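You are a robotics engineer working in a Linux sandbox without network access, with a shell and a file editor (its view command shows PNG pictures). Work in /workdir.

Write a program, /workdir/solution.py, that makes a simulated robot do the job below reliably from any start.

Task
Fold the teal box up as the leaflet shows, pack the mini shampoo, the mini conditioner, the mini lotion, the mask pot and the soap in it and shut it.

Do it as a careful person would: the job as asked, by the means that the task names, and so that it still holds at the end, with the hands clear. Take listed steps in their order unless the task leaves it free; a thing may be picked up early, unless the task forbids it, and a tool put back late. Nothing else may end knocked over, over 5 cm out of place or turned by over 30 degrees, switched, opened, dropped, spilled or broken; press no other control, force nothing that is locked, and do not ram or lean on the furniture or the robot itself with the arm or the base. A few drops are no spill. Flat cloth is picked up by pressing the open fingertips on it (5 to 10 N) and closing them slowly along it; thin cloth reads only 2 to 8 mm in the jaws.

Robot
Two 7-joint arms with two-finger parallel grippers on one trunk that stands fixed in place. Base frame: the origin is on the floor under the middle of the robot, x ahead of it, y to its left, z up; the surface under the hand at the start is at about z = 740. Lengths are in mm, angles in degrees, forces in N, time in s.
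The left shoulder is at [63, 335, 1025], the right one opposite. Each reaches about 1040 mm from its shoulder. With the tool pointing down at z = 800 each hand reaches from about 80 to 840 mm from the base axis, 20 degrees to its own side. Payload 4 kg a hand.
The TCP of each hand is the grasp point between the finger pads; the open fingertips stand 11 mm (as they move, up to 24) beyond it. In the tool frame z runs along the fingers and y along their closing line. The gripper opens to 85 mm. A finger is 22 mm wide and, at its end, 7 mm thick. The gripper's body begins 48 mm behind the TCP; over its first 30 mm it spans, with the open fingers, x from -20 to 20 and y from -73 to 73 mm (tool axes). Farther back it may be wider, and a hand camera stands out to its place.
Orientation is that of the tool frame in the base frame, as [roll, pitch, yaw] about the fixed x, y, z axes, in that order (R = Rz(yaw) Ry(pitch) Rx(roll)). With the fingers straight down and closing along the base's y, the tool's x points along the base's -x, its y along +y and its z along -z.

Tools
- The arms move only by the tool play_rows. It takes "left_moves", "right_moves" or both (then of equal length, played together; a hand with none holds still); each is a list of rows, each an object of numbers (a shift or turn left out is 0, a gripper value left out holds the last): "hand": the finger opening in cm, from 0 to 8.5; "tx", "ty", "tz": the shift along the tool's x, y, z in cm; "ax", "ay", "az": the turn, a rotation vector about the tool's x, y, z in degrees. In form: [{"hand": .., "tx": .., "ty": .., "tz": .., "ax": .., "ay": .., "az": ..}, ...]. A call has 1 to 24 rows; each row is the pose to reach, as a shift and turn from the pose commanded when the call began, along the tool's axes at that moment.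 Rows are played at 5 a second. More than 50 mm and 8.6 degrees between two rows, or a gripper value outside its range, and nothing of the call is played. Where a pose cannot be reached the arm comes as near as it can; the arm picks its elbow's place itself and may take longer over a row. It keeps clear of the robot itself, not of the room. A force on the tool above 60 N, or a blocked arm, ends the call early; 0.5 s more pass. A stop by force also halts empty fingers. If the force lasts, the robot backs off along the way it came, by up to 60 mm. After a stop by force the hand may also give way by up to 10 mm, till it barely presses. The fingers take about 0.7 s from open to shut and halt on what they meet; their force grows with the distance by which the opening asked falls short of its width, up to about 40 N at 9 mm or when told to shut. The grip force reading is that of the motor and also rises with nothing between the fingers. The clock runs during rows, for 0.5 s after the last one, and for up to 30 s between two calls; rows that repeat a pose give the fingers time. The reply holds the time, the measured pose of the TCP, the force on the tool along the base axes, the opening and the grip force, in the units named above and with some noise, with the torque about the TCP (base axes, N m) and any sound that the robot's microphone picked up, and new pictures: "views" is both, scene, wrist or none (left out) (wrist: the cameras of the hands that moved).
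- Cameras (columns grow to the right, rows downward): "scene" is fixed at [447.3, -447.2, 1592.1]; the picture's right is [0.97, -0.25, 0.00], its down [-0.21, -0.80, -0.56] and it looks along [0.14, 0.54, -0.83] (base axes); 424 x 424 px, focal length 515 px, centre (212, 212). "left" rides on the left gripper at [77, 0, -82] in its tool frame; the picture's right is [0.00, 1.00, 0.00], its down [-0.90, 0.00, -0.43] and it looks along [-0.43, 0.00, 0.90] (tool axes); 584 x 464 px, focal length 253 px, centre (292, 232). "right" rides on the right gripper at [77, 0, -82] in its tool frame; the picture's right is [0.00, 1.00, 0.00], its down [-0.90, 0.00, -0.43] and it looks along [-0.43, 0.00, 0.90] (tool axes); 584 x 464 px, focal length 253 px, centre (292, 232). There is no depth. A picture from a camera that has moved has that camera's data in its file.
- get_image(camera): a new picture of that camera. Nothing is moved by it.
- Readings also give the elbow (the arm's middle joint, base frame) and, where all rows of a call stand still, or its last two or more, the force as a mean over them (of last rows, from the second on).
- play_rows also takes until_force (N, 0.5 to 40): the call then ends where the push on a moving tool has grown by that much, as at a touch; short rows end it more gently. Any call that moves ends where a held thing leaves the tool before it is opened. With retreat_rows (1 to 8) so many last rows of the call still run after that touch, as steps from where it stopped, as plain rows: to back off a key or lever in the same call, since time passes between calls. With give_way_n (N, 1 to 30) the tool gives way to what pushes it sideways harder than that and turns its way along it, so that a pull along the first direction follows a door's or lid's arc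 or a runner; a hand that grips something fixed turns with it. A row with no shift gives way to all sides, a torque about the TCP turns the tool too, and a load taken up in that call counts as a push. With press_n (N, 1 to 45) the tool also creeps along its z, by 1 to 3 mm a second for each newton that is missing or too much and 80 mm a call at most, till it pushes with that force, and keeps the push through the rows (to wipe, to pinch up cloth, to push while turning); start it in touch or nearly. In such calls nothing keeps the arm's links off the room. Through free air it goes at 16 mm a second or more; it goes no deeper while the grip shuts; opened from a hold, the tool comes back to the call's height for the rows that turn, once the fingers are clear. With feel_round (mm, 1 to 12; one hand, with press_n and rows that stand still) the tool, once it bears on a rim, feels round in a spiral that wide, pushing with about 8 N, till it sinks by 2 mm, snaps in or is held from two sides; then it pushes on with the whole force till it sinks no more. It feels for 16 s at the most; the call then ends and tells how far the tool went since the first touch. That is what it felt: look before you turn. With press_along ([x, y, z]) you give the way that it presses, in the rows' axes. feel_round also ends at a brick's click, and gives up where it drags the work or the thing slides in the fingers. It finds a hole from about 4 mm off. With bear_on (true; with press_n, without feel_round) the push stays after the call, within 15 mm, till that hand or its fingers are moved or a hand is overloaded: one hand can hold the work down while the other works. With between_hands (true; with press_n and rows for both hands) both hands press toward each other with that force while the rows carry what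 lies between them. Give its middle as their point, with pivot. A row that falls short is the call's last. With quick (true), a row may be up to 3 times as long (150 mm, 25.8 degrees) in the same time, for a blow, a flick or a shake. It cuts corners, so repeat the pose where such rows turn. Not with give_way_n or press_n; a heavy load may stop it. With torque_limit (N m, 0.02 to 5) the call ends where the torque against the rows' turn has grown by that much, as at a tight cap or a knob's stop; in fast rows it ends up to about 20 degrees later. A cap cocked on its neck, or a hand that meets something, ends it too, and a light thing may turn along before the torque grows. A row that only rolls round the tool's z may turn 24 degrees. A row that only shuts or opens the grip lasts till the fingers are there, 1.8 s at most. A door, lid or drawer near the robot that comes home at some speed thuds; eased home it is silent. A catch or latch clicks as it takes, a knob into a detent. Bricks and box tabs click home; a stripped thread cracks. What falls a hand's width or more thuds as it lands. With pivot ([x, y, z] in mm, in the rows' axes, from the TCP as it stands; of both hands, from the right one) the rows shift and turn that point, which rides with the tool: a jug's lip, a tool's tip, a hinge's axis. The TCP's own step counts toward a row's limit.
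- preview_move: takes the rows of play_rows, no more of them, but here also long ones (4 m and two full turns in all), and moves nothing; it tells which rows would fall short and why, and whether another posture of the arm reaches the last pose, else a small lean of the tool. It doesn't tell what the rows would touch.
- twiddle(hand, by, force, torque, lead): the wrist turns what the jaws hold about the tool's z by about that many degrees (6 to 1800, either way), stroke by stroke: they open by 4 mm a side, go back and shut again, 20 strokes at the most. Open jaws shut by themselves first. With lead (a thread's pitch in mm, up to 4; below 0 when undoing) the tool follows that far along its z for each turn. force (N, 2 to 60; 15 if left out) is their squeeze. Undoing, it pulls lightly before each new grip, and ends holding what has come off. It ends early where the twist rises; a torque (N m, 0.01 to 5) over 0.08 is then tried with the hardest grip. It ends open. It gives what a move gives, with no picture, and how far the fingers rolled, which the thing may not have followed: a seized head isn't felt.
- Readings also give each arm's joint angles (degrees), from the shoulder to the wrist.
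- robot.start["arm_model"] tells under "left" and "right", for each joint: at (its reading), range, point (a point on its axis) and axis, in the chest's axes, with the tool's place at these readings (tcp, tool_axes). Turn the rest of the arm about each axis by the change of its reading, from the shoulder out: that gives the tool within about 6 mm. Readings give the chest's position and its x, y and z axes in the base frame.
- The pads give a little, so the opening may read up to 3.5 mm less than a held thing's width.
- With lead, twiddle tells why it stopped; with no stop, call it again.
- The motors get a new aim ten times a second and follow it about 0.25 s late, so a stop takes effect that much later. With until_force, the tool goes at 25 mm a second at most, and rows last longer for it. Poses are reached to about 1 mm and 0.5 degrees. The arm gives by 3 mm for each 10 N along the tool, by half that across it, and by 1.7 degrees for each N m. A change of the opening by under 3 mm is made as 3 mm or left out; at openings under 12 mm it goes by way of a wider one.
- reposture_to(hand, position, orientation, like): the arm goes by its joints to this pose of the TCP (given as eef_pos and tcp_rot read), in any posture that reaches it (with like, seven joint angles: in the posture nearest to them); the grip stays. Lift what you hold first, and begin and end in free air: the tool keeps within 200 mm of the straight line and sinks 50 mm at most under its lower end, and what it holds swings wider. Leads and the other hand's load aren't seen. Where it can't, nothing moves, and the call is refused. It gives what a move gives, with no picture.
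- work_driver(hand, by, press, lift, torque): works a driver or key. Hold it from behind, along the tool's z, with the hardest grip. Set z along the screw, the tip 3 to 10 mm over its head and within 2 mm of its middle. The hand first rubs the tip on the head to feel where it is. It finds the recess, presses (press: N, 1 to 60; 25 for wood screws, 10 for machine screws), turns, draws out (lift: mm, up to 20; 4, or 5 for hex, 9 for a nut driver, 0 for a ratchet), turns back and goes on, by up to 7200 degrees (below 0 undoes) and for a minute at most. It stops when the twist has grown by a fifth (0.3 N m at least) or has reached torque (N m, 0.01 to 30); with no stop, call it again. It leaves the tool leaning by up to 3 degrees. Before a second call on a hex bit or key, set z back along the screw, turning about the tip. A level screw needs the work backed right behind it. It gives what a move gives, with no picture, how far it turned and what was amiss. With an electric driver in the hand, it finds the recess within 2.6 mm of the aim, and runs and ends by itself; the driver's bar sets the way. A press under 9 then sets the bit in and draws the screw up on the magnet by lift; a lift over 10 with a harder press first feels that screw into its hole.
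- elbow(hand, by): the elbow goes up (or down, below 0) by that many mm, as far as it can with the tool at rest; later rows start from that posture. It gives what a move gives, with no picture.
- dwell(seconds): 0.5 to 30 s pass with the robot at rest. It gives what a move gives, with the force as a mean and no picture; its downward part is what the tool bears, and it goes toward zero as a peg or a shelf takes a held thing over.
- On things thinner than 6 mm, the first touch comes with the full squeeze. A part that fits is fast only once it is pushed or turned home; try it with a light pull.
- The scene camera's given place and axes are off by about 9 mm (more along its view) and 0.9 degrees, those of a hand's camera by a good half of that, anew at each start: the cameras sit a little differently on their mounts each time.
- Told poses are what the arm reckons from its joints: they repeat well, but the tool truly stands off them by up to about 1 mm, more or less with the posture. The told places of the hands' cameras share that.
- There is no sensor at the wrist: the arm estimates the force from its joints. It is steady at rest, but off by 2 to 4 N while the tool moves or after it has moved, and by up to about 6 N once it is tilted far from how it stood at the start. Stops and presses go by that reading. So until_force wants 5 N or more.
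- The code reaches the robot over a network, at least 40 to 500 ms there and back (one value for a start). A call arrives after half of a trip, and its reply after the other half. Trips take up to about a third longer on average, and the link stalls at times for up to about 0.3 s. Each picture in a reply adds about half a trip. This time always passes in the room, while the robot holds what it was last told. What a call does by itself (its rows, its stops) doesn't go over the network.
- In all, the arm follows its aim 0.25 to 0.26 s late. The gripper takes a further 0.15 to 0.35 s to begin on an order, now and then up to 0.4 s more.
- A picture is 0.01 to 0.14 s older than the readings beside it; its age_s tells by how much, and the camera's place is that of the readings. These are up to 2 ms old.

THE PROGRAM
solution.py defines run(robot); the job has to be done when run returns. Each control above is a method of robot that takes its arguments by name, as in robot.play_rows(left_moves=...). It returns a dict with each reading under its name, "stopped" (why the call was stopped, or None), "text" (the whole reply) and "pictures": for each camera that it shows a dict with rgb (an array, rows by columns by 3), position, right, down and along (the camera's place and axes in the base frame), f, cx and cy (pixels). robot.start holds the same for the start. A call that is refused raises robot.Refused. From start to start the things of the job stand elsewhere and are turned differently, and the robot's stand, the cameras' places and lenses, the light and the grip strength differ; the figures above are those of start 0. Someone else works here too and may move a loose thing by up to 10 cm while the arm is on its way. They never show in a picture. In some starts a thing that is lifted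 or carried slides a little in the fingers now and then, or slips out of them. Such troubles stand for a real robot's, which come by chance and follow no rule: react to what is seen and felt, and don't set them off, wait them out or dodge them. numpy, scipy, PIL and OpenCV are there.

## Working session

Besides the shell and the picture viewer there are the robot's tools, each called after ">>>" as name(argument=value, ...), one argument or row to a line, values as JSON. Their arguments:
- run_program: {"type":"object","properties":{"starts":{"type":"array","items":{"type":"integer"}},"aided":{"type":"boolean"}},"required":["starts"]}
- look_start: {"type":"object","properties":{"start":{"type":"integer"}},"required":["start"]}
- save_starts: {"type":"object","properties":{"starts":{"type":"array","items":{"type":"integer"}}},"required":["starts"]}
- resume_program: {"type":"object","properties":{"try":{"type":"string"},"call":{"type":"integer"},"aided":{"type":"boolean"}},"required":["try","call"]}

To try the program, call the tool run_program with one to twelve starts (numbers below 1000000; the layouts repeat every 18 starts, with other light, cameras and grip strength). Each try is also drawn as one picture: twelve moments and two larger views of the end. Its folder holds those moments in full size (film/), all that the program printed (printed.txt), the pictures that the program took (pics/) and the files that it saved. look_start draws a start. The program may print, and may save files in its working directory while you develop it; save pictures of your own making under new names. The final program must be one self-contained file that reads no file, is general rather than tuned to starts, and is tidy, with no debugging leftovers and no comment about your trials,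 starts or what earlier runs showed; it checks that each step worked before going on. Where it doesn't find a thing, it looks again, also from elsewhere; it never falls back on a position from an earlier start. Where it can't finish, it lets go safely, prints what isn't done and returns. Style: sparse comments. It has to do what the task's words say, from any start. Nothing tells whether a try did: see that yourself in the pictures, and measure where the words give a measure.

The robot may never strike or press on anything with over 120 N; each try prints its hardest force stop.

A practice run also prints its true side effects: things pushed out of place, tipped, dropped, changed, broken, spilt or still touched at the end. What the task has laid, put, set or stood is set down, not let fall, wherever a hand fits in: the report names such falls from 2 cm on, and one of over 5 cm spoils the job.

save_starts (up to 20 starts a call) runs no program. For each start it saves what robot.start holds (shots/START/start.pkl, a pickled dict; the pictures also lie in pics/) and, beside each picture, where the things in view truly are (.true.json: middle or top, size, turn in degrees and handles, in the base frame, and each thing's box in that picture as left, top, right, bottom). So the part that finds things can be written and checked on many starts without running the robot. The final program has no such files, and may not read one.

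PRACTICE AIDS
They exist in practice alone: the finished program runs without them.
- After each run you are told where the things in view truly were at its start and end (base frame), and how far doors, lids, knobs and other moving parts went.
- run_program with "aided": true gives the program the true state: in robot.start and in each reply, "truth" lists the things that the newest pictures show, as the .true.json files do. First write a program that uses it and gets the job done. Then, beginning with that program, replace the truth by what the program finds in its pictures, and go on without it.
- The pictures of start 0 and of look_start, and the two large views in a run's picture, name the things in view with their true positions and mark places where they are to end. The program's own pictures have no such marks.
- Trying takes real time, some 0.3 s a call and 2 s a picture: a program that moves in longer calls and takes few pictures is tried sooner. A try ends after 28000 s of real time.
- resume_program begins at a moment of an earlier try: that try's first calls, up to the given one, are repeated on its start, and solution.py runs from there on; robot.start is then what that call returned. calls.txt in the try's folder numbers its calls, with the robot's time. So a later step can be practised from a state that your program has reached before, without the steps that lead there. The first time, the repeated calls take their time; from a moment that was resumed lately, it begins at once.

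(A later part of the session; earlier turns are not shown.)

```bash
cd /workdir/dev; cat x3.py x4.py x5.py x6.py r.py
```

```text
FINGERTIP = np.array([(sx * 11.0, sy * y, z) for sx in (1, -1) for sy in (1, -1) for y, z in ((6.0, 0.0), (12.4, -7.0))])


def against(point, normal, R):
    """Where the tip of the shut fingers is when they touch a face at `point`."""
    corners = FINGERTIP @ R.T
    depth = corners @ normal
    weight = np.exp(-(depth - depth.min()) / 2.0)
    corner = weight @ corners / weight.sum()
    return point - corner - normal * (depth.min() - corner @ normal)


def flap_tip(box, name, angles, R, overlap=18.0, along=0.0):
    """The fingertip's place for pushing a panel near its edge, and the panel's outer normal."""
    Rp, t = box.placing(name, angles)
    _, crease, out, outline = PANELS[name]
    out = np.array([*out, 0.0])
    length = max((np.array(outline) - crease) @ out[:2])
    edge = Rp @ (np.array([*crease, 0.0]) + out * length + np.cross(UP, out) * along) + t
    e, n = Rp @ out, -Rp[:, 2]
    if n[2] < 0 and e[2] > 0:
        level = unit(n * [1, 1, 0])
        tip = edge + level * (12.4 + 1.5 * e[2]) - UP * overlap
    else:
        tip = against(edge - e * (overlap - 7.0) + n * 1.5, n, R)
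    tip[2] = max(tip[2], TABLE + 4.0)
    return tip, n


def dwell(rig, seconds):
    rig.last = rig.robot.dwell(seconds=seconds)


def hold(rig, box, hand, x, y, away, camera, force=30, lean=(0, 0, 0), tilt=25):
    R = tool_frame(-UP - away * np.tan(np.radians(tilt)), camera)
    hand.travel(box.at(x, y, 18), R, TABLE + 100, gap=0)
    hand.touch(-25 * UP)
    hand.bear(force, np.array(lean))
    true_update(rig, box); state("hold", rig, box)


def let_go(rig, box, hand):
    hand.shift(30 * UP, step=10); hand.sync()


def prise(rig, box, hand, R, crease, out, L, force, upto):
    edge = crease + out * L
    hand.travel(edge + out * 12 + 8 * UP, R, TABLE + 90, gap=0)
    hand.touch(-15 * UP)
    z = hand.tip()[2]
    p = edge + out * 5; p[2] = z
    hand.go(p, step=4)
    along = list(R.T @ -out)
    hand.wait(4, press_n=force, press_along=along); state("pressed", rig, box)
    p = hand.aimed_tip()
    way = [(p + L * (out * (np.cos(t) - 1) + UP * np.sin(t)), None) for t in np.radians(np.linspace(0, upto, 16)[1:])]
    hand.move(way, press_n=force, press_along=along); state("prised", rig, box)
    hand.shift(out * 35, step=10); hand.sync()
    true_update(rig, box); state("free", rig, box)


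def fold(rig, box, hand, name, upto, seconds):
    R = hand.aim[1]
    t0 = box.angle[name]
    out = box.way(*PANELS[name][2])
    p = flap_tip(box, name, {name: t0}, R)[0]
    hand.go(p + out * 10, step=15); hand.settle(p + out * 10)
    way = []
    for t in np.arange(t0, upto, 8).tolist() + [upto]:
        p, n = flap_tip(box, name, {name: t}, R)
        way.append((p - n * (t > 90) * 2, None))
    hand.move(way, step=10); true_update(rig, box); state("folded %d" % upto, rig, box)
    dwell(rig, seconds); state("dwelt", rig, box)
    back = [(flap_tip(box, name, {name: t}, R)[0], None) for t in np.arange(upto, upto * .45, -10)]
    hand.move(back, step=12); hand.shift(out * 10); hand.sync(); true_update(rig, box); state("free", rig, box)


def ear_tip(box, name, R, deg, side=90, r=48, z=18):
    Rp, t = box.placing(name, {name: deg, PANELS[name][0]: side})
    _, crease, out, _ = PANELS[name]
    c = Rp @ [crease[0], crease[1] + out[1] * r, 0] + t
    n = -unit(Rp[:, 2] * [1, 1, 0])
    p = c + n * (1.5 - (FINGERTIP @ R.T @ n).min())
    p[2] = TABLE + z
    return p, n


def fold_ear(rig, box, hand, name, R, upto, seconds):
    p, n = ear_tip(box, name, R, 0)
    hand.travel(p + n * 22, R, TABLE + 80, gap=0)
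    for a, b in ((0, 30), (30, 70), (70, 110), (110, upto)):
        hand.move([(ear_tip(box, name, R, t)[0], None) for t in np.arange(a, b, 10).tolist() + [b]], step=12); state("ear %d" % b, rig, box)
    dwell(rig, seconds)
    hand.move([(ear_tip(box, name, R, t)[0], None) for t in np.arange(upto, upto * .4, -12)] + [(None, None)])
    hand.shift(60 * UP); true_update(rig, box); state("free", rig, box)


def home(rig):
    for h in rig.hands:
        R = tool_frame(-UP, [0, -h.side, 0]); p = np.array([450, h.side * 280, 950.])
        rig.last = rig.robot.reposture_to(hand=h.name, position=list(p), orientation=list(Rotation.from_matrix(R).as_euler("xyz", degrees=True)), like=[-18, 23, -41, 102, 17, 60, 61])
        h.aim = h.pose(); log(h.name, h.read("joint angles"))


def look(rig, box, *cams):
    snap(rig, *cams); true_update(rig, box); state("look", rig, box)


def sides(rig, box, F, K):
    for name, s, pusher, holder in (("right side", 1, K, F), ("left side", -1, F, K)):
        out = box.way(s, 0)
        cam = box.way(0, 1) * (1 if pusher is F else -1)
        hold(rig, box, holder, -s * 60, 0, cam, -cam, 35, lean=out * 4)
        R = tool_frame(-UP, cam)
        prise(rig, box, pusher, R, box.at(s * 116.5, 0), out, 51, 15, 48)
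        look(rig, box, pusher.name)
        fold(rig, box, pusher, name, 135, 5 if s == 1 else 12)
        pusher.travel(box.at(s * 130, 0, 150) - cam * 100, R, TABLE + 100)
        let_go(rig, box, holder)
        holder.travel(box.at(0, 0, 150) + cam * 200, holder.aim[1], TABLE + 100)
    look(rig, box, "left", "right")


def ears(rig, box, F, K):
    for end, sy, pusher, holder in (("back", 1, K, F), ("front", -1, F, K)):
        hold(rig, box, holder, 0, -sy * 40, box.way(0, -sy), box.way(-1, 0), 25)
        R = tool_frame(-UP, box.way(-1, 0))
        for nm in ("right", "left"):
            fold_ear(rig, box, pusher, f"{nm} {end} ear", R, 142, 5)
        pusher.travel(box.at(0, sy * 200, 150), R, TABLE + 100)
        look(rig, box, pusher.name, holder.name)
        if end == "back":
            let_go(rig, box, holder)
            holder.travel(box.at(0, -200, 150), holder.aim[1], TABLE + 100)


def leaning(way, degrees, camera):
    return tool_frame(-UP - way * np.tan(np.radians(degrees)), camera)


def lift_edge(rig, box, hand, R, edge, out, force, path):
    hand.travel(edge + out * 14 + 8 * UP, R, TABLE + 90, gap=0)
    hand.touch(-15 * UP)
    p = edge + out * 6; p[2] = hand.tip()[2]
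    hand.go(p, step=4)
    hand.wait(4, press_n=force, press_along=list(R.T @ -out)); state("pressed", rig, box)
    p = hand.aimed_tip()
    for a, z in path:
        hand.go(p - out * a + UP * z, step=3.5); state("lift", rig, box, [hand])
    hand.shift(out * 50, step=10); hand.sync()
    true_update(rig, box); state("free", rig, box)


def front(rig, box, F, K):
    out = box.way(0, -1)
    let_go(rig, box, K)
    hold(rig, box, K, 0, 0, -out, -out, 40, lean=out * 5, tilt=30)
    R = tool_frame(-UP, box.way(-1, 0))
    lift_edge(rig, box, F, R, box.at(0, -182.5), out, 15, [(1.3, 11), (4.3, 24), (9, 33), (14, 38), (22, 42), (32, 45)])
    look(rig, box, "left")
    R = leaning(out, 15, out)
    A = lambda t, a, b: {"front wall": t, "wall top": a, "inner wall": b}
    corner = lambda y, z: against(box.at(0, y, z), out, R)
    F.travel(corner(-192, 8), R, TABLE + 40)
    for y, z in ((-178, 9), (-165, 16), (-150, 26), (-135, 35), (-126, 36), (-127, 25), (-128, 14)):
        F.go(corner(y, z), step=6); state("curl", rig, box, [F])
    F.touch(-15 * UP); state("down", rig, box, [F])
    F.wait(4, press_n=22, press_along=list(R.T @ -out)); state("pressed", rig, box)
    p = F.aimed_tip()
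    for t in (5, 10, 15, 20, 25, 30, 40, 50, 60):
        F.go(p + 51 * (-out * (1 - np.cos(np.radians(t))) + UP * np.sin(np.radians(t))) - UP * t / 8, step=3.5); state("lift", rig, box, [F])
    F.shift(out * 40, step=10); F.sync(); state("free", rig, box)
    look(rig, box, "left", "right", "scene")


def roll(rig, box, F, K):
    out = box.way(0, -1)
    let_go(rig, box, K)
    hold(rig, box, K, 0, 25, -out, -out, 35, tilt=30)
    def place(fw, wt, iw, d, tilt, gap):
        Rp, t = box.placing("inner wall", {"front wall": fw, "wall top": wt, "inner wall": iw})
        R = leaning(out, tilt, box.way(-1, 0))
        across = out * np.cos(np.radians(tilt)) - UP * np.sin(np.radians(tilt))
        back = 6.0 * np.clip((180 - fw - wt - iw - tilt) / 10, 0, 1)
        p = Rp @ [0, -134.5 - d, -1.5] + t + across * (gap / 2 + back)
        log("   outer tip", box.local(p + across * gap / 2), "wall at", -78 - 40 / np.tan(np.radians(fw)))
        return p, R
    stages = ((25, 37, 4, 39, 48, 48), (45, 38, 4, 39, 48, 48), (60, 42, 4, 39, 48, 48), (68, 48, 5, 39, 48, 48), (72, 56, 7, 39, 48, 48), (74, 66, 10, 39, 44, 48), (75, 72, 12, 39, 37, 48), (76, 78, 14, 39, 30, 48), (78, 81, 19, 39, 22, 48),
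              (80, 82, 24, 39, 16, 45), (83, 81, 33, 39, 8, 45), (85, 80, 42, 39, 0, 41), (87, 80, 52, 39, 0, 35), (88, 82, 62, 40, 0, 28), (89, 84, 72, 41, 0, 20))
    p, R = place(*stages[0])
    F.travel(p + out * 10, R, TABLE + 60, gap=48)
    for s in stages[1:]:
        F.move([place(*s)], step=8, turn=4, gap=s[5]); state(str(s), rig, box); log("   gap", F.read("finger_gap"), F.read("grip_force"))
    F.move([(box.at(0, -73, 11), None)] * 4, gap=0); state("pinch", rig, box); log(rig.last["text"])
    dwell(rig, 2); state("dwelt", rig, box)
    look(rig, box, "left", "right", "scene")
    F.move([(box.at(0, -73, 14), None)] * 4, gap=50); state("open", rig, box)
    F.shift(100 * UP); state("up", rig, box)
    look(rig, box, "left", "right", "scene")


def wings(rig, box, F, K):
    back = box.way(0, 1)
    K.travel(box.at(0, 330, 150), K.aim[1], TABLE + 120)
    for name, s in (("right lid wing", 1), ("left lid wing", -1)):
        out = box.way(s, 0)
        hold(rig, box, F, -s * 60, 203, -back, -back, 35, lean=out * 4, tilt=30)
        R = tool_frame(-UP, back)
        prise(rig, box, K, R, box.at(s * 112.3, 203), out, 41.7, 16, 50)
        look(rig, box, "right")
        fold(rig, box, K, name, 170, 4)
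        K.travel(box.at(0, 330, 150), R, TABLE + 100)
        let_go(rig, box, F)
    hold(rig, box, F, 0, 160, -back, -back, 45, lean=back * 5, tilt=30)
    R = tool_frame(-UP, box.way(-1, 0))
    prise(rig, box, K, R, box.at(0, 270.6), back, 43.4, 24, 50)
    look(rig, box, "right")
    fold(rig, box, K, "lid flap", 175, 8)
    K.shift(80 * UP)
    let_go(rig, box, F)
    look(rig, box, "left", "right", "scene")


def lid_tip(box, R, bw, lid, d):
    name = "lid" if d > 0 else "back wall"
    Rp, t = box.placing(name, {"back wall": bw, "lid": lid})
    return against(Rp @ [0, 127.5 + d, -1.5] + t, -Rp[:, 2], R)


def back_wall(rig, box, F, K):
    back = box.way(0, 1)
    s = -1
    hold(rig, box, F, -s * 45, 35, -back, -back, 40, tilt=32)
    R = leaning(back, 48, -back)
    p = box.at(s * 111, 176, 16)
    K.travel(p - R[:, 2] * 55, R, TABLE + 100, gap=30)
    K.go(p, step=15)
    K.move([(p, None)] * 3, gap=0); state("gripped", rig, box, [K]); log(K.read("finger_gap"), K.read("grip_force"))
    hinge = box.at(0, 76.5, 1.5)
    swung = lambda a: (hinge + rot(box.way(1, 0), a) @ (p - hinge), rot(box.way(1, 0), a) @ R)
    for a in (10, 20, 30, 40, 50, 60, 70, 80, 90):
        K.move([swung(a - 5), swung(a)]); state("lift %d" % a, rig, box)
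    dwell(rig, 5); log(K.read("joint angles"))
    look(rig, box, "scene")
    K.move([swung(a) for a in (85, 80, 75, 70, 65, 60, 55)]); state("back", rig, box)
    K.move([swung(55)] * 3, gap=30)
    K.shift(-K.aim[1][:, 2] * 60); state("free", rig, box)
    K.shift(UP * 60); K.shift(back * 200)
    let_go(rig, box, F)
    F.shift(100 * UP - back * 50)
    look(rig, box, "left", "right", "scene")


def seat(rig, box, F):
    R = tool_frame(-UP, box.way(-1, 0))
    F.travel(box.at(0, -72.5, 64), R, TABLE + 100, gap=0)
    F.touch(-20 * UP); state("touch", rig, box, [F])
    F.wait(8, press_n=42); state("seat", rig, box, [F])
    F.shift(40 * UP); F.sync()




def shut(rig, box, F, K):
    back = box.way(0, 1)
    R = leaning(-back, 28, -back)
    corner = lambda y, z: against(box.at(0, y, z), -back, R)
    F.travel(corner(-90, 42), R, TABLE + 100, gap=0)
    F.go(corner(-78.5, 42), step=5); state("brace", rig, box)
    R = leaning(back, 55, back)
    p = lid_tip(box, R, 22, 0, 118)
    K.travel(p + back * 50, R, TABLE + 200, gap=0)
    for bw, lid, d, lean, deep in ((22, 0, 118, 55, 0), (35, 3, 118, 55, 0), (45, 6, 118, 50, 0), (55, 15, 118, 45, 0), (62, 22, 105, 45, 0), (68, 20, 80, 45, 1), (78, 15, 45, 45, 3), (88, 12, 20, 45, 7),
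                                   (90, 20, 18, 45, 11), (90, 30, 18, 45, 11), (90, 40, 18, 45, 11), (90, 50, 18, 40, 11), (90, 60, 18, 30, 10), (90, 70, 18, 20, 9), (90, 80, 18, 10, 8), (90, 90, 18, 0, 8)):
        R = leaning(back, lean, back)
        K.go(lid_tip(box, R, bw, lid, d) - back * deep - UP * 5 * np.sin(np.radians(max(bw + lid - 90, 0))), R, step=8); state(str((bw, lid, d)), rig, box)
    look(rig, box, "left", "right", "scene")


def run(robot):
    rig, box = resume(robot)
    F, K = rig.left, rig.right
    back = box.way(0, 1)
    K.shift(back * 3); state("eased", rig, box)
    F.shift(-back * 15); F.sync(); state("unbraced", rig, box)
    R = leaning(-back, 25, -back)
    F.travel(against(box.at(0, -60, 66), UP, R), R, TABLE + 80)
    F.touch(-25 * UP); state("touch", rig, box)
    for f in (10, 20, 30, 42):
        F.wait(6, press_n=f, press_along=list(R.T @ -UP), bear_on=True); state("press %d" % f, rig, box)
    K.shift(60 * UP + back * 30); state("K off", rig, box)
    F.sync(); F.shift(20 * UP); F.shift(60 * UP - back * 100); state("F off", rig, box)
    dwell(rig, 10); state("later", rig, box)
    look(rig, box, "left", "right", "scene")
```

```bash
cd /workdir; ls start0 start0/pics; ls shots/8 shots/8/pics; cat shots/8/pics/*left.true.json | head -c 6000; ls runs/036_start8 runs/036_start8/pics; cat runs/036_start8/log.txt | cut -c1-400
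```

```text
start0:
pics

start0/pics:
000_left.json
000_left.png
000_right.json
000_right.png
000_scene.json
000_scene.png
shots/8:
pics
start.pkl

shots/8/pics:
000_left.json
000_left.png
000_left.true.json
000_right.json
000_right.png
000_right.true.json
000_scene.json
000_scene.png
000_scene.true.json
{"time_s": 0.0, "things": [{"name": "teal box", "centre": [466.0, 74.0, 741.0], "size": [233.0, 153.0, 3.0], "yaw": 177.0, "tilt": 0, "foot_top_z": [740.0, 743.0], "box": [59, 83, 201, 249]}, {"name": "mini shampoo", "centre": [488.0, 313.0, 750.0], "size": [34.0, 82.0, 21.0], "yaw": 100.0, "tilt": 0, "foot_top_z": [740.0, 761.0], "box": [289, 164, 317, 222]}, {"name": "teal box inside", "top": [466.0, 72.0, 743.0], "size": [206.0, 116.0], "yaw": 177.0}, {"name": "mini conditioner", "centre": [642.0, 406.0, 750.0], "size": [34.0, 82.0, 21.0], "yaw": 118.0, "tilt": 0, "foot_top_z": [740.0, 761.0], "box": [340, 257, 372, 300]}, {"name": "mini lotion", "centre": [642.0, -330.0, 750.0], "size": [34.0, 82.0, 21.0], "yaw": 2.0, "tilt": 0, "foot_top_z": [740.0, 761.0]}, {"name": "mask pot", "centre": [451.0, 391.0, 751.0], "size": [43.0, 43.0, 22.0], "yaw": 144.0, "tilt": 0, "foot_top_z": [740.0, 762.0], "box": [342, 152, 375, 186]}, {"name": "soap", "centre": [347.0, -370.0, 750.0], "size": [60.0, 40.0, 20.0], "yaw": -76.0, "tilt": 0, "foot_top_z": [740.0, 760.0]}, {"name": "teal box left lid wing", "centre": [587.0, -135.0, 741.0], "handles": [[602.0, -148.0, 741.0]], "moves": "turns", "axis": [-0.05, -1.0, 0.0], "pivot": [568.0, -131.0, 741.0], "now": 0.0, "shut_open": [90.0, 0.0], "box": [0, 238, 74, 262]}, {"name": "teal box lid", "centre": [456.0, -125.0, 741.0], "moves": "turns", "axis": [-1.0, 0.05, 0.0], "pivot": [459.0, -54.0, 741.0], "now": 0.0, "shut_open": [90.0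, 0.0], "box": [0, 84, 76, 241]}, {"name": "teal box lid flap", "centre": [451.0, -218.0, 741.0], "handles": [[450.0, -232.0, 741.0]], "moves": "turns", "axis": [-1.0, 0.05, 0.0], "pivot": [452.0, -197.0, 741.0], "now": 0.0, "shut_open": [90.0, 0.0]}, {"name": "teal box inner wall", "centre": [474.0, 233.0, 741.0], "handles": [[475.0, 250.0, 741.0]], "moves": "turns", "axis": [1.0, -0.05, 0.0], "pivot": [473.0, 208.0, 741.0], "now": -0.0, "shut_open": [90.0, 0.0], "box": [227, 95, 267, 249]}, {"name": "teal box back wall", "centre": [461.0, -29.0, 741.0], "moves": "turns", "axis": [-1.0, 0.05, 0.0], "pivot": [462.0, -3.0, 741.0], "now": -0.0, "shut_open": [90.0, 0.0], "box": [18, 82, 109, 245]}, {"name": "teal box left back ear", "centre": [603.0, -35.0, 741.0], "handles": [[591.0, -57.0, 741.0]], "moves": "turns", "axis": [-1.0, 0.05, 0.0], "pivot": [605.0, -7.0, 741.0], "now": 0.0, "shut_open": [90.0, 0.0], "box": [76, 245, 118, 269]}, {"name": "teal box wall top", "centre": [473.0, 205.0, 741.0], "moves": "turns", "axis": [1.0, -0.05, 0.0], "pivot": [472.0, 201.0, 741.0], "now": -0.0, "shut_open": [90.0, 0.0], "box": [222, 95, 235, 249]}, {"name": "teal box front wall", "centre": [471.0, 176.0, 741.0], "moves": "turns", "axis": [1.0, -0.05, 0.0], "pivot": [470.0, 150.0, 741.0], "now": -0.0, "shut_open": [90.0, 0.0], "box": [181, 89, 232, 251]}, {"name": "teal box right front ear", "centre": [329.0, 183.0, 741.0], "handles": [[335.0, 206.0, 741.0]], "moves": "turns", "axis": [1.0, -0.05, 0.0], "pivot": [327.0, 154.0, 741.0], "now": -0.0, "shut_open": [90.0, 0.0], "box": [172, 43, 226, 90]}]}runs/036_start8:
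calls.txt
film
film.png
log.txt
pics
printed.txt
solution.py

runs/036_start8/pics:
396_scene.json
396_scene.png
398_left.json
398_left.png
399_right.json
399_right.png
400_scene.json
400_scene.png
413_left.json
413_left.png
414_right.json
414_right.png
415_scene.json
415_scene.png
['stopped', 'text', 'time', 'left_eef_pos', 'left_tcp_rot', 'left_force', 'left_ft_torque', 'left_finger_gap', 'left_grip_force', 'left_joint angles', 'left_elbow', 'right_eef_pos', 'right_tcp_rot', 'right_force', 'right_ft_torque', 'right_finger_gap', 'right_grip_force', 'right_joint angles', 'right_elbow', 'chest position', 'chest axes', 'taken', 'truth', 'pictures', 'arm_model']
resume           t=540 box=[451.0, 82.0, 741.0],177.0,0 bw=90 fw=90 llw=90 ls=89 l=89 lf=102 rlw=99 rs=89 wt=90 |l [ -0.2 -87.7  35.7] F[ 0.8 -7.3 -0.7] |r [-0.2 55.5 54.1] F[-0.4  5.2  9.6]
eased            t=542 box=[451.0, 81.0, 741.0],177.0,0 bw=90 fw=90 llw=90 ls=89 l=89 lf=102 rlw=99 rs=89 wt=90 |l [ -0.1 -86.5  35.5] F[ 0.9 -6.  -0.8] |r [-0.1 56.8 54.1] F[-1.8  2.4  8.8]
unbraced         t=543 box=[451.0, 81.0, 741.0],177.0,0 bw=90 fw=89 llw=90 ls=89 l=90 lf=102 rlw=99 rs=89 wt=90 |l [  0.6 -98.2  36.3] F[ 1.7 -1.1 -0.9] |r [-0.  56.7 53.8] F[-1.3  2.5  8.8]
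touch            t=546 box=[451.0, 81.0, 741.0],177.0,0 bw=90 fw=89 llw=90 ls=90 l=93 lf=103 rlw=99 rs=90 wt=90 |l [ -0.1 -50.2  51.2] F[ 1.2 -0.5  1.5] |r [ 0.6 55.8 53.4] F[-1.2  0.3  2.3]
press 10         t=548 box=[451.0, 81.0, 741.0],177.0,0 bw=90 fw=89 llw=90 ls=90 l=93 lf=103 rlw=99 rs=90 wt=90 |l [ -0.2 -50.1  50.8] F[ 3.  -0.9  9.3] |r [-0.2 56.9 53.5] F[-2.1  1.   1.4]
press 20         t=550 box=[451.0, 81.0, 741.0],177.0,0 bw=90 fw=89 llw=90 ls=90 l=93 lf=103 rlw=99 rs=90 wt=90 |l [ -0.2 -50.2  50.6] F[ 5.2 -1.9 19.8] |r [ 0.  56.8 53.5] F[-1.7  0.8  1.2]
press 30         t=552 box=[451.0, 81.0, 741.0],177.0,0 bw=90 fw=89 llw=90 ls=90 l=93 lf=104 rlw=99 rs=90 wt=90 |l [ -0.4 -50.2  50.4] F[ 7.  -2.6 28.8] |r [ 0.2 56.9 53.5] F[-1.8  0.9  0.9]
press 42         t=554 box=[451.0, 81.0, 741.0],177.0,0 bw=90 fw=89 llw=90 ls=90 l=93 lf=104 rlw=99 rs=90 wt=90 |l [ -0.4 -50.2  50.2] F[ 8.9 -2.4 41.3] |r [ 0.3 56.9 53.6] F[-1.7  0.8  0.8]
K off            t=555 box=[451.0, 81.0, 741.0],177.0,0 bw=90 fw=89 llw=90 ls=90 l=93 lf=104 rlw=99 rs=90 wt=90 |l [ -0.5 -50.2  50.2] F[ 8.8 -2.4 41.5] |r [  0.7  85.9 113.1] F[-1.   0.8  0.2]
F off            t=557 box=[451.0, 85.0, 741.0],177.0,0 bw=56 fw=89 llw=90 ls=90 l=57 lf=102 rlw=99 rs=90 wt=90 |l [  -0.7 -150.9  111.2] F[-0.1  1.7 -0.5] |r [ -0.6  85.7 112.8] F[-0.5  0.7  0.3]
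later            t=568 box=[451.0, 85.0, 741.0],177.0,0 bw=56 fw=89 llw=90 ls=90 l=57 lf=102 rlw=99 rs=90 wt=90 |l [  -0.8 -150.4  110.9] F[-0.   2.1 -0.5] |r [ -0.6  85.7 112.7] F[-0.5  0.6  0.3]
look             t=568 box=[451.0, 85.0, 741.0],177.0,0 bw=56 fw=89 lbe=87 llw=90 l=57 lf=102 rbe=87 rlw=99 wt=90 |l [  -1.  -147.4  110.9] F[-0.   2.1 -0.5] |r [ -0.7  88.7 112.7] F[-0.5  0.6  0.3]
```

View /workdir/start0/pics/000_scene.png

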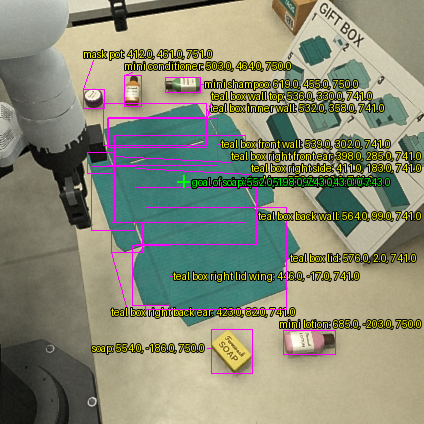

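```bash
cd /workdir; ls pics; for d in runs/00[1-4]*; do echo $d; ls $d/pics | grep png | tr '\n' ' '; echo; done; cat dev/rect.py; ls /tmp/*.png 2>/dev/null
```

```text
a.png
s0big.png
scenes0.png
scenes1.png
v.png
runs/002_start11
000_left.png 000_right.png 000_scene.png 
runs/003_start0
000_left.png 000_right.png 000_scene.png 001_right.png 001_scene.png 002_right.png 002_scene.png 003_right.png 003_scene.png 004_right.png 004_scene.png 
runs/004_start1
000_left.png 000_right.png 000_scene.png 001_right.png 002_right.png 003_left.png 003_right.png 003_scene.png 023_scene.png 026_scene.png 029_scene.png 030_right.png 030_scene.png 033_right.png 
import cv2, numpy as np, json, sys
def load(path):
    d = json.load(open(path + '.json')); d['bgr'] = cv2.imread(path + '.png'); return d
def rect(d, o, yaw, z, xs=(-190, 190), ys=(-210, 340), s=2.5):
    X, Y = np.meshgrid(np.arange(xs[0], xs[1], 1 / s), np.arange(ys[1], ys[0], -1 / s))
    a = np.radians(yaw)
    P = np.stack([o[0] + X * np.cos(a) - Y * np.sin(a), o[1] + X * np.sin(a) + Y * np.cos(a), np.full_like(X, z)], -1) - np.array(d['position'])
    w = P @ np.array(d['along'])
    u = d['cx'] + d['f'] * (P @ np.array(d['right'])) / w; v = d['cy'] + d['f'] * (P @ np.array(d['down'])) / w
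    return cv2.remap(d['bgr'], (u - .5).astype(np.float32), (v - .5).astype(np.float32), cv2.INTER_CUBIC)
/tmp/v.png
```

```bash
cd /workdir; python3 -c "
import cv2,numpy as np
ims=[cv2.imread(f'runs/003_start0/pics/00{i}_right.png') for i in (1,2,3,4)]
cv2.imwrite('/tmp/v.png', np.vstack([np.hstack(ims[:2]),np.hstack(ims[2:])]))"
```

```text
(no output)
```

View /tmp/v.png

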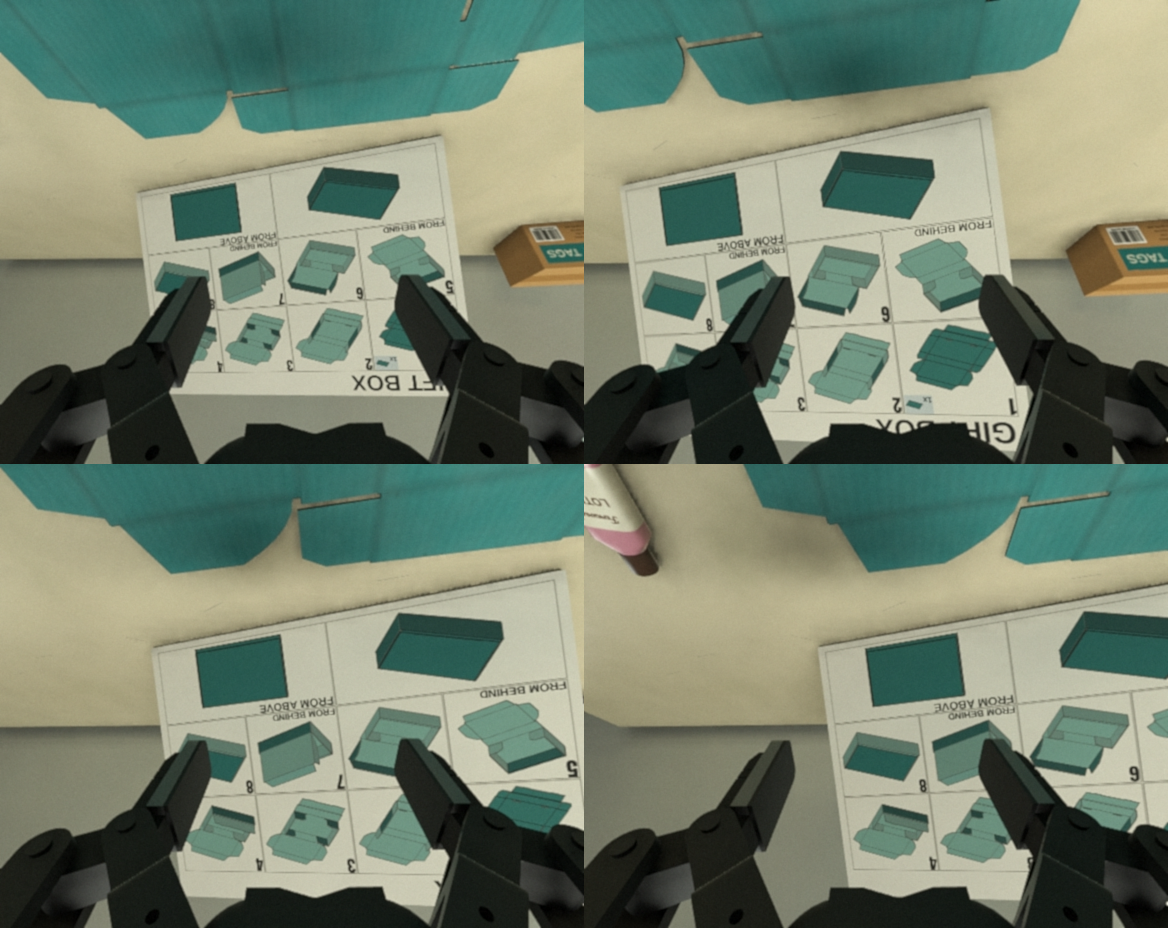

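```bash
cd /workdir; for r in 027 030 031 034 035; do echo == $r; cut -c1-260 runs/${r}_start8/log.txt | grep -v "^right_\|^chest\|^left_\|^\['" | sed 's/\(fw\|iw\|lfe\|rfe\|ls\|rs\|rbe\|wt\)=[0-9]* //g'; done
```

```text
== 027
resume           t=323 box=[458.0, 70.0, 741.0],178.0,0 lbe=79 |l [ 48.3 -13.1  29.9] F[-1.1 -0.6 -1. ] |r [ -2.5 146.1 119.9] F[-1.3 -0.6  1.3]
hold             t=340 box=[460.0, 69.0, 742.0],178.0,0 lbe=79 |l [-58.3 203.5   7.6] F[ 0.2 -1.5 33.5] |r [  2.2 329.  151.4] F[-1.   0.8  0.9]
pressed          t=346 box=[459.0, 69.0, 742.0],178.0,0 lbe=79 |l [-58.7 203.6   7.7] F[-1.4 -0.2 33.2] |r [160.6 204.9   0.6] F[14.7 -1.6  2.8]
prised           t=350 box=[459.0, 68.0, 742.0],178.0,0 lbe=79 rlw=54 |l [-59.5 203.6   7.7] F[-1.3 -0.2 34.2] |r [142.  206.   34.8] F[10.9  3.5  8.7]
free             t=351 box=[459.0, 68.0, 742.0],178.0,0 lbe=79 rlw=24 |l [-60.5 202.6   7.7] F[-1.  -0.3 34.2] |r [168.2 202.9  31.8] F[-2.5  0.9  0.6]
look             t=351 box=[459.0, 68.0, 742.0],178.0,0 lbe=79 rlw=24 |l [-60.5 202.6   7.7] F[-1.  -0.3 34.2] |r [168.2 202.9  31.8] F[-2.5  0.9  0.6]
folded 170       t=357 box=[459.0, 68.0, 742.0],178.0,0 lbe=79 rlw=170 |l [-60.5 202.6   7.7] F[-0.9 -0.3 34.6] |r [ 87.1 199.2   7.8] F[2.9 0.1 4.1]
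dwelt            t=362 box=[459.0, 68.0, 742.0],178.0,0 lbe=79 rlw=171 |l [-60.5 202.6   7.7] F[-0.9 -0.3 34.4] |r [ 86.9 199.2   7.6] F[2.5 0.1 3.8]
free             t=365 box=[459.0, 68.0, 742.0],178.0,0 lbe=79 rlw=99 |l [-60.5 202.6   7.7] F[-0.8 -0.3 34.2] |r [143.2 199.1  24.1] F[-2.5  1.5 -0.6]
hold             t=375 box=[453.0, 73.0, 742.0],178.0,0 lbe=79 rlw=99 |l [ 53.5 208.3   7.8] F[ 5.5 -2.4 33.7] |r [ -6.2 334.7 149. ] F[ 0.3 -0.4  0. ]
pressed          t=382 box=[453.0, 73.0, 742.0],178.0,0 lbe=79 llw=2 rlw=99 |l [ 53.5 208.4   7.8] F[ 5.7 -2.6 34.3] |r [-159.   203.1    1.2] F[-14.2  -1.4  -0.4]
prised           t=386 box=[453.0, 73.0, 742.0],178.0,0 lbe=79 llw=59 rlw=99 |l [ 53.6 208.4   7.8] F[ 5.6 -2.4 34.1] |r [-138.5  203.3   36.6] F[-9.2  0.5  4.3]
free             t=387 box=[453.0, 73.0, 742.0],178.0,0 lbe=79 llw=27 rlw=99 |l [ 53.6 208.4   7.8] F[ 5.6 -2.5 34.2] |r [-166.8  203.6   30.9] F[ 0.9  0.6 -0.2]
look             t=387 box=[453.0, 73.0, 742.0],178.0,0 lbe=79 llw=27 rlw=99 |l [ 53.6 208.4   7.8] F[ 5.6 -2.5 34.2] |r [-166.8  203.6   30.9] F[ 0.9  0.6 -0.2]
folded 170       t=392 box=[453.0, 73.0, 742.0],178.0,0 lbe=79 llw=167 rlw=99 |l [ 53.5 208.4   7.8] F[ 5.5 -2.4 33.9] |r [-87.7 198.8   9.3] F[-5.1  1.2  4.7]
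dwelt            t=397 box=[453.0, 73.0, 742.0],178.0,0 lbe=79 llw=168 rlw=99 |l [ 53.5 208.5   7.8] F[ 5.6 -2.4 34.1] |r [-87.  198.8   8.7] F[-4.8  1.   4.3]
free             t=401 box=[453.0, 73.0, 742.0],178.0,0 lbe=79 llw=98 rlw=99 |l [ 53.5 208.5   7.8] F[ 5.7 -2.7 34.2] |r [-143.4  198.6   24.7] F[-0.2 -0.3  0.1]
hold             t=413 box=[454.0, 75.0, 741.0],178.0,0 lbe=79 llw=98 rlw=99 |l [  1.1 162.9   7.6] F[ 3.2 -7.3 44.5] |r [  1.  332.8 149.9] F[-1.7  0.2 -0.4]
pressed          t=422 box=[454.0, 75.0, 742.0],178.0,0 lbe=79 llw=98 rlw=99 |l [  1.  162.9   7.6] F[ 3.1 -7.6 44.7] |r [ -0.2 317.7   0.4] F[-1.9 21.8  2.2]
prised           t=425 box=[454.0, 75.0, 742.0],178.0,0 lbe=79 llw=98 lf=74 rlw=99 |l [  1.  162.9   7.6] F[ 2.8 -7.2 44. ] |r [ -0.5 287.5  40.6] F[ 1.4 10.9 16.2]
free             t=426 box=[454.0, 75.0, 742.0],178.0,0 lbe=79 llw=98 lf=34 rlw=99 |l [  1.  162.9   7.6] F[ 3.1 -7.4 44.8] |r [ -0.5 317.8  34.1] F[-0.4 -0.4 -0.9]
look             t=426 box=[454.0, 75.0, 742.0],178.0,0 lbe=79 llw=98 lf=34 rlw=99 |l [  1.  162.9   7.6] F[ 3.1 -7.4 44.8] |r [ -0.5 317.8  34.1] F[-0.4 -0.4 -0.9]
folded 175       t=436 box=[454.0, 75.0, 742.0],178.0,0 lbe=79 llw=98 lf=172 rlw=99 |l [  1.  163.    7.6] F[ 2.8 -7.2 44.2] |r [ -0.9 241.8   7.4] F[-0.5  6.2  5.8]
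dwelt            t=445 box=[454.0, 75.0, 742.0],178.0,0 lbe=79 llw=98 lf=172 rlw=99 |l [  0.9 163.    7.6] F[ 2.7 -7.2 44.5] |r [ -0.9 241.6   7.4] F[-0.6  6.   6. ]
free             t=448 box=[454.0, 75.0, 742.0],178.0,0 lbe=79 llw=98 lf=103 rlw=99 |l [  0.9 163.1   7.6] F[ 2.7 -7.  44.9] |r [  0.8 298.5  26.9] F[-1.2 -1.6 -0.2]
look             t=451 box=[451.0, 77.0, 742.0],177.0,0 lbe=79 llw=98 lf=103 rlw=99 |l [  1.5 161.4   9.2] F[-0.3  0.2 -2.4] |r [ -8.4 301.5 106. ] F[-1.  -0.7 -0.3]
== 030
resume           t=452 box=[451.0, 77.0, 742.0],177.0,0 lbe=79 llw=98 lf=103 rlw=99 |l [  1.6 161.7   9.4] F[-0.2  0.3 -2.4] |r [ -8.5 301.5 106.1] F[-1.  -0.6 -0.3]
hold             t=459 box=[451.0, 77.0, 741.0],177.0,0 lbe=79 lf=103 |l [44.4 36.3  8.1] F[ 2.2 -1.4 39. ] |r [ -8.1 301.5 106.4] F[-0.9 -0.2  0. ]
gripped          t=466 box=[451.0, 77.0, 741.0],177.0,0 bw=0 lbe=79 llw=90 lf=103 |r [-112.7  175.5   16.5] F[-4.3  0.6  2.5]
3.2 15.4
lift 10          t=467 box=[451.0, 77.0, 741.0],177.0,0 bw=9 lbe=79 llw=90 l=1 lf=103 |l [44.5 36.5  8.1] F[ 2.5 -1.  38.6] |r [-112.2  172.4   32. ] F[-5.7 -0.4 -2.3]
lift 20          t=468 box=[451.0, 76.0, 741.0],177.0,0 bw=17 lbe=79 llw=90 l=4 lf=103 |l [44.8 36.7  8.2] F[ 1.4 -0.2 38.3] |r [-111.7  166.4   46.8] F[-4.1  1.6 -4.8]
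lift 30          t=469 box=[450.0, 76.0, 741.0],177.0,0 bw=21 lbe=79 llw=90 l=13 lf=103 |l [44.9 36.8  8.2] F[ 1.5  0.4 38. ] |r [-111.1  157.1   59.9] F[-5.3  3.6 -7.8]
lift 40          t=470 box=[450.0, 76.0, 742.0],177.0,0 bw=26 lbe=80 llw=90 l=20 lf=103 |l [45.1 36.8  8.4] F[ 1.6  0.7 38.1] |r [-110.7  146.8   70.3] F[ -4.4   4.6 -13. ]
lift 50          t=471 box=[450.0, 76.0, 741.0],177.0,0 bw=44 lbe=85 llw=90 l=12 lf=103 |l [45.2 36.9  8.4] F[ 1.7  0.8 37.9] |r [-110.5  129.9   86.1] F[-1.8  2.2 -4.3]
lift 60          t=472 box=[450.0, 76.0, 741.0],177.0,0 bw=55 lbe=86 llw=90 l=11 lf=103 |l [45.2 36.9  8.4] F[ 1.9  0.9 38.1] |r [-110.5  113.9   94.6] F[-3.2  1.1 -4.9]
lift 70          t=473 box=[450.0, 76.0, 741.0],177.0,0 bw=64 lbe=87 llw=90 l=11 |l [45.2 36.9  8.4] F[ 1.6  0.8 37.7] |r [-110.6   98.    99.3] F[ 2.   2.4 -2.7]
lift 80          t=474 box=[450.0, 76.0, 741.0],177.0,0 bw=74 lbe=88 llw=90 l=11 |l [45.2 36.9  8.4] F[ 1.8  0.8 37.8] |r [-110.9   80.5  101.2] F[ 0.5  3.5 -5. ]
lift 90          t=475 box=[450.0, 76.0, 741.0],177.0,0 bw=78 lbe=89 llw=90 l=10 |l [45.1 36.8  8.4] F[ 1.7  0.5 38.1] |r [-110.9   74.   101.4] F[ 0.3  2.5 -5. ] right hand out of reach, approached as far as the arm can: row 1 (
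[ 45.   78.3  -7.   11.3  31.8 116.2  46.8]
look             t=481 box=[450.0, 76.0, 741.0],177.0,0 bw=78 lbe=89 llw=90 l=10 rlw=99 |l [43.9 35.6  8.4] F[ 1.3  0.3 38.3] |r [-112.    72.9  101.5] F[-1.6  1.5 -5.2]
back             t=483 box=[450.0, 76.0, 741.0],177.0,0 bw=44 lbe=85 llw=90 l=9 lf=103 |l [43.8 35.6  8.3] F[ 1.4 -0.4 38.9] |r [-112.1  130.5   86.2] F[-2.2 -1.9  0.6]
free             t=487 box=[450.0, 76.0, 741.0],177.0,0 bw=35 lbe=84 llw=90 l=5 lf=103 |l [43.8 35.6  8.3] F[ 1.2  0.3 38.1] |r [-111.2  130.2  146.4] F[-1.9  0.6 -0.9]
look             t=492 box=[450.0, 78.0, 741.0],177.0,0 bw=35 lbe=84 lf=103 |l [ 45.8 -15.9 120.7] F[-0.1 -0.1 -2.5] |r [-111.8  338.2  182. ] F[-0.4 -0.   0.2]
== 031
resume           t=493 box=[450.0, 78.0, 741.0],177.0,0 bw=35 lbe=84 lf=103 |l [ 45.9 -15.7 121. ] F[-0.2  0.4 -3. ] |r [-111.6  338.2  182. ] F[-0.3  0.1  0.3]
touch            t=499 box=[450.0, 78.0, 741.0],177.0,0 bw=35 lbe=84 lf=103 |l [ -0.4 -72.5  55.2] F[1.8 0.4 1.5]
seat             t=501 box=[450.0, 78.0, 741.0],177.0,0 bw=32 lbe=84 lf=103 |l [ -0.6 -71.   53.6] F[13.5 -2.8 42.1]
brace            t=507 box=[450.0, 77.0, 741.0],177.0,0 bw=32 lbe=84 lf=103 |l [  0.  -88.1  36. ] F[ 1.  -0.6 -0.4] |r [-111.5  338.3  181.9] F[-0.2  0.2  0.4]
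near             t=516 box=[450.0, 78.0, 741.0],177.0,0 bw=37 lbe=85 llw=90 l=6 lf=103 rlw=99 |l [  0.1 -88.4  36.1] F[ 0.8  0.  -0.3] |r [  0.8 174.2  52.5] F[-2.5  2.   2. ]
(55, 5)          t=518 box=[451.0, 83.0, 742.0],177.0,0 bw=54 lbe=87 llw=90 l=-3 lf=142 rlw=99 |l [ -1.1 -91.9  36.4] F[ 0.8 -5.7  0.7] |r [ -1.3 127.5  53.8] F[-1.8  9.8  6.7]
(70, 8)          t=520 box=[451.0, 83.0, 742.0],177.0,0 bw=74 lbe=88 l=-23 lf=143 rlw=99 |l [ -1.1 -92.8  36.5] F[ 0.9 -7.   0.6] |r [ -0.7 109.7  61.7] F[-2.4  9.5  0.6]
(85, 12)         t=521 box=[452.0, 87.0, 742.0],177.0,0 bw=90 lbe=90 l=-39 lf=144 rlw=99 |l [ -1.8 -96.4  36.3] F[  0.5 -12.4   0.9] |r [-1.6 91.2 64.2] F[-2.1 13.7  1. ]
(90, 20)         t=522 box=[454.0, 92.0, 741.0],177.0,0 bw=91 lbe=93 l=-38 lf=152 rlw=99 |l [  -3.5 -101.4   36.2] F[  0.4 -19.5   0.9] |r [-3.6 85.  63. ] F[-1.8 21.4  4.1]
(90, 30)         t=522 box=[454.0, 93.0, 741.0],177.0,0 bw=91 lbe=101 l=-37 lf=161 rlw=99 |l [  -3.7 -102.9   36. ] F[  0.6 -21.2   1.6] |r [-4.2 82.1 62.2] F[-2.7 23.4  5.8]
(90, 40)         t=524 box=[454.0, 94.0, 741.0],177.0,0 bw=91 lbe=109 l=-32 lf=163 rlw=99 |l [  -3.9 -103.4   36.6] F[  1.1 -22.6   1.6] |r [-3.6 78.9 61.7] F[-2.5 24.6  5.5]
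(90, 50)         t=524 box=[454.0, 94.0, 741.0],177.0,0 bw=91 lbe=110 l=-25 lf=163 rlw=99 |l [  -4.  -103.7   36.6] F[  0.8 -22.8   1.3] |r [-3.4 76.5 62.4] F[-1.2 26.1  7. ]
(90, 60)         t=525 box=[455.0, 95.0, 741.0],177.0,0 bw=91 lbe=113 l=-17 lf=164 rlw=99 |l [  -4.  -103.9   36.6] F[  1.  -23.3   1.4] |r [-3.7 74.4 64.6] F[ 1.8 27.6 14.6]
(90, 70)         t=526 box=[455.0, 95.0, 741.0],177.0,0 bw=92 lbe=115 l=-9 lf=164 rlw=99 |l [  -4.2 -104.1   36.3] F[  0.6 -23.6   1. ] |r [-4.1 72.1 66.5] F[ 2.7 31.4 22.3]
(90, 80)         t=527 box=[455.0, 95.0, 741.0],177.0,0 bw=92 lbe=117 l=-1 lf=165 rlw=99 |l [  -4.3 -104.4   36.3] F[  0.3 -23.8   0.7] |r [-4.3 69.5 68.2] F[ 4.2 32.5 29.9]
(90, 90)         t=528 box=[455.0, 95.0, 741.0],177.0,0 bw=92 lbe=117 l=8 lf=166 rlw=99 |l [  -4.4 -104.7   36.3] F[  0.3 -24.2   0.6] |r [-4.4 67.1 69.4] F[ 4.8 31.4 38.6]
look             t=528 box=[455.0, 95.0, 741.0],177.0,0 bw=92 lbe=117 llw=90 l=8 lf=166 rlw=99 |l [ -0.3 -87.4  36.3] F[  0.3 -24.2   0.6] |r [-0.3 84.3 69.4] F[ 4.8 31.4 38.6]
STOP stopped in row 2 (left hand): the force on the tool passed its limit at 66 N (the readings are from after the stop); the commanded pose is now the measured one
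== 034
resume           t=503 box=[450.0, 78.0, 741.0],177.0,0 lbe=84 lf=103 |l [ -1.  -72.7  73.4] F[0.7 0.8 0.5] |r [-111.6  338.3  182.1] F[-0.2 -0.   0.7]
brace            t=509 box=[450.0, 77.0, 742.0],177.0,0 lbe=84 lf=103 |l [  0.2 -87.7  35.7] F[ 2.1 -1.5 -1. ] |r [-111.6  338.3  182. ] F[-1.2 -0.4 -0.1]
(22, 0, 118)     t=519 box=[450.0, 77.0, 741.0],177.0,0 llw=90 l=5 lf=103 rlw=99 |l [  0.2 -87.8  35.9] F[ 2.2 -2.  -0.3] |r [  0.1 235.2  51.8] F[-2.8  1.5  1.6]
(35, 3, 118)     t=521 box=[450.0, 77.0, 741.0],177.0,0 llw=90 l=5 lf=103 rlw=99 |l [  0.2 -87.7  35.9] F[ 2.1 -1.9 -0.2] |r [  0.4 214.7  91.6] F[-2.6  0.2  0.6]
(45, 6, 118)     t=523 box=[450.0, 77.0, 742.0],177.0,0 llw=90 l=6 lf=103 rlw=99 |l [  0.2 -87.7  35.9] F[ 1.7 -2.  -0.4] |r [  0.1 193.6 118. ] F[-2.6 -0.1  2.4]
(55, 15, 118)    t=525 box=[450.0, 77.0, 743.0],177.0,1 llw=90 l=8 lf=103 rlw=99 |l [  0.2 -88.   35.9] F[ 1.7 -2.2 -0.8] |r [ -0.3 154.1 145.5] F[-2.7  2.6  0.6]
(62, 22, 105)    t=527 box=[450.0, 78.0, 742.0],177.0,0 bw=70 llw=90 l=10 lf=103 rlw=99 |l [  0.2 -88.1  35.9] F[ 1.8 -2.5 -0.5] |r [  0.5 120.1 142.9] F[-1.7  3.2  2.1]
(68, 20, 80)     t=528 box=[450.0, 78.0, 742.0],177.0,0 bw=74 llw=90 l=11 lf=103 rlw=99 |l [  0.2 -87.9  35.9] F[ 1.9 -2.3 -0.4] |r [ -0.1 106.3 121.1] F[-2.7  2.5  3.5]
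(78, 15, 45)     t=530 box=[450.0, 78.0, 741.0],177.0,0 bw=82 l=11 lf=103 rlw=99 |l [  0.2 -88.1  35.9] F[ 2.  -2.7 -0.3] |r [-0.1 91.5 88.7] F[-2.   2.5  3.5]
(88, 12, 20)     t=531 box=[450.0, 79.0, 741.0],177.0,0 bw=90 lbe=90 l=15 lf=103 |l [ -0.3 -89.3  35.8] F[ 2.  -4.8 -0.8] |r [-0.4 78.2 66.3] F[-2.2  6.1  6.6]
(90, 20, 18)     t=532 box=[451.0, 81.0, 741.0],177.0,0 bw=91 lbe=90 l=31 lf=103 |l [ -0.5 -90.3  35.8] F[ 1.5 -5.8 -1.2] |r [-0.8 71.2 63.8] F[-1.6  8.7  8.6]
(90, 30, 18)     t=533 box=[451.0, 81.0, 741.0],177.0,0 bw=90 lbe=90 l=42 lf=103 |l [ -0.5 -90.3  35.8] F[ 1.5 -5.8 -1.2] |r [-0.8 67.6 61.6] F[-0.6  7.7  7.8]
(90, 40, 18)     t=534 box=[451.0, 83.0, 741.0],177.0,0 bw=91 lbe=90 l=44 lf=103 |l [ -1.  -92.8  35.7] F[ 1.2 -9.7 -0.7] |r [-1.5 63.3 62.1] F[-0.7 11.5  6.4]
(90, 50, 18)     t=535 box=[452.0, 85.0, 741.0],177.0,0 bw=91 lbe=92 l=50 lf=103 |l [ -1.5 -94.5  35.7] F[  1.7 -11.9  -0.1] |r [-1.3 59.1 62.6] F[-0.3 14.2  7.1]
(90, 60, 18)     t=536 box=[452.0, 85.0, 741.0],177.0,0 bw=91 lbe=94 l=60 lf=103 |l [ -1.7 -94.4  35.7] F[  1.2 -11.3  -0.9] |r [-1.4 56.4 61.2] F[-1.2 10.6  9. ]
(90, 70, 18)     t=537 box=[452.0, 84.0, 741.0],177.0,0 bw=91 lbe=94 l=70 lf=103 |l [ -1.5 -93.8  35.8] F[  0.8 -10.3  -0.9] |r [-1.4 54.2 59.6] F[ 0.4  9.7 10.2]
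(90, 80, 18)     t=538 box=[451.0, 83.0, 741.0],177.0,0 bw=91 lbe=94 l=80 lf=103 |l [ -1.5 -92.7  35.6] F[ 1.1 -9.2 -0.7] |r [-1.1 53.  56.8] F[-0.3  7.5 11. ]
(90, 90, 18)     t=539 box=[451.0, 82.0, 741.0],177.0,0 bw=90 lbe=91 l=89 lf=103 |l [ -1.1 -91.8  35.6] F[ 1.  -7.6 -0.3] |r [-0.9 51.1 54.3] F[-0.6  5.1  9.5]
look             t=539 box=[451.0, 82.0, 741.0],177.0,0 bw=90 llw=90 l=89 lf=103 rlw=99 |l [ -0.3 -87.8  35.6] F[ 1.  -7.6 -0.3] |r [-0.1 55.1 54.3] F[-0.6  5.1  9.5]
== 035
resume           t=540 box=[451.0, 82.0, 741.0],177.0,0 bw=90 llw=90 l=89 lf=102 rlw=99 |l [ -0.2 -87.7  35.7] F[ 0.8 -7.4 -0.7] |r [-0.2 55.5 54.1] F[-0.4  5.2  9.6]
eased            t=542 box=[451.0, 80.0, 741.0],177.0,0 bw=90 llw=90 l=89 lf=102 rlw=99 |l [  0.2 -86.   35.7] F[ 1.2 -5.1 -0.8] |r [-0.1 57.3 54. ] F[-1.8  0.9 10. ]
up               t=543 box=[450.0, 80.0, 741.0],177.0,0 bw=90 llw=90 l=89 lf=102 rlw=99 |l [  0.4 -85.1  35.5] F[ 1.3 -4.2 -0.8] |r [-0.1 58.2 54.1] F[-1.5  0.6  6.8]
up               t=544 box=[450.0, 78.0, 741.0],177.0,0 bw=90 llw=90 l=89 lf=102 rlw=99 |l [  0.8 -84.   35.9] F[ 1.5 -3.3 -0.7] |r [ 0.6 59.4 54.3] F[-2.1  0.6  3.5]
up               t=544 box=[449.0, 77.0, 741.0],177.0,0 bw=90 llw=90 l=87 lf=102 rlw=99 |l [  0.9 -83.5  36. ] F[ 1.1 -1.7 -0.6] |r [ 1.1 60.9 56.1] F[-0.9 -0.2  1.7]
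up               t=545 box=[449.0, 77.0, 741.0],177.0,0 bw=88 llw=90 l=84 lf=102 rlw=99 |l [  0.8 -83.8  35.9] F[ 0.9 -1.6 -0.6] |r [ 1.1 62.1 58.3] F[-0.2  0.2  0.9]
up               t=546 box=[450.0, 77.0, 741.0],177.0,0 bw=88 llw=90 l=82 lf=102 rlw=99 |l [  0.8 -83.8  35.9] F[ 0.9 -1.6 -0.6] |r [ 0.9 63.3 60. ] F[-0.1  0.6  0.7]
up               t=547 box=[450.0, 77.0, 741.0],177.0,0 bw=86 llw=90 l=79 lf=102 rlw=99 |l [  0.7 -83.7  35.9] F[ 0.9 -1.6 -0.6] |r [ 0.5 64.4 62. ] F[-0.6  1.6 -0.3]
K off            t=548 box=[450.0, 77.0, 741.0],177.0,0 bw=67 llw=90 l=57 lf=102 rlw=99 |l [  0.7 -83.8  35.9] F[ 0.7 -2.1 -0.7] |r [  1.4  64.2 121.9] F[-1.4 -0.3 -0.4]
look             t=554 box=[450.0, 77.0, 741.0],177.0,0 bw=67 lbe=88 llw=90 l=57 lf=102 rlw=99 |l [   0.1 -103.4   35.8] F[ 0.7 -0.5 -0.5] |r [  0.5  59.5 121.5] F[-1.6 -0.1 -0.7]
look             t=575 box=[450.0, 77.0, 741.0],177.0,0 bw=67 lbe=88 llw=90 l=57 lf=102 rlw=99 |l [   0.1 -103.4   35.8] F[ 0.7 -0.4 -0.4] |r [  0.5  59.5 121.5] F[-1.4 -0.3 -0.7]
```

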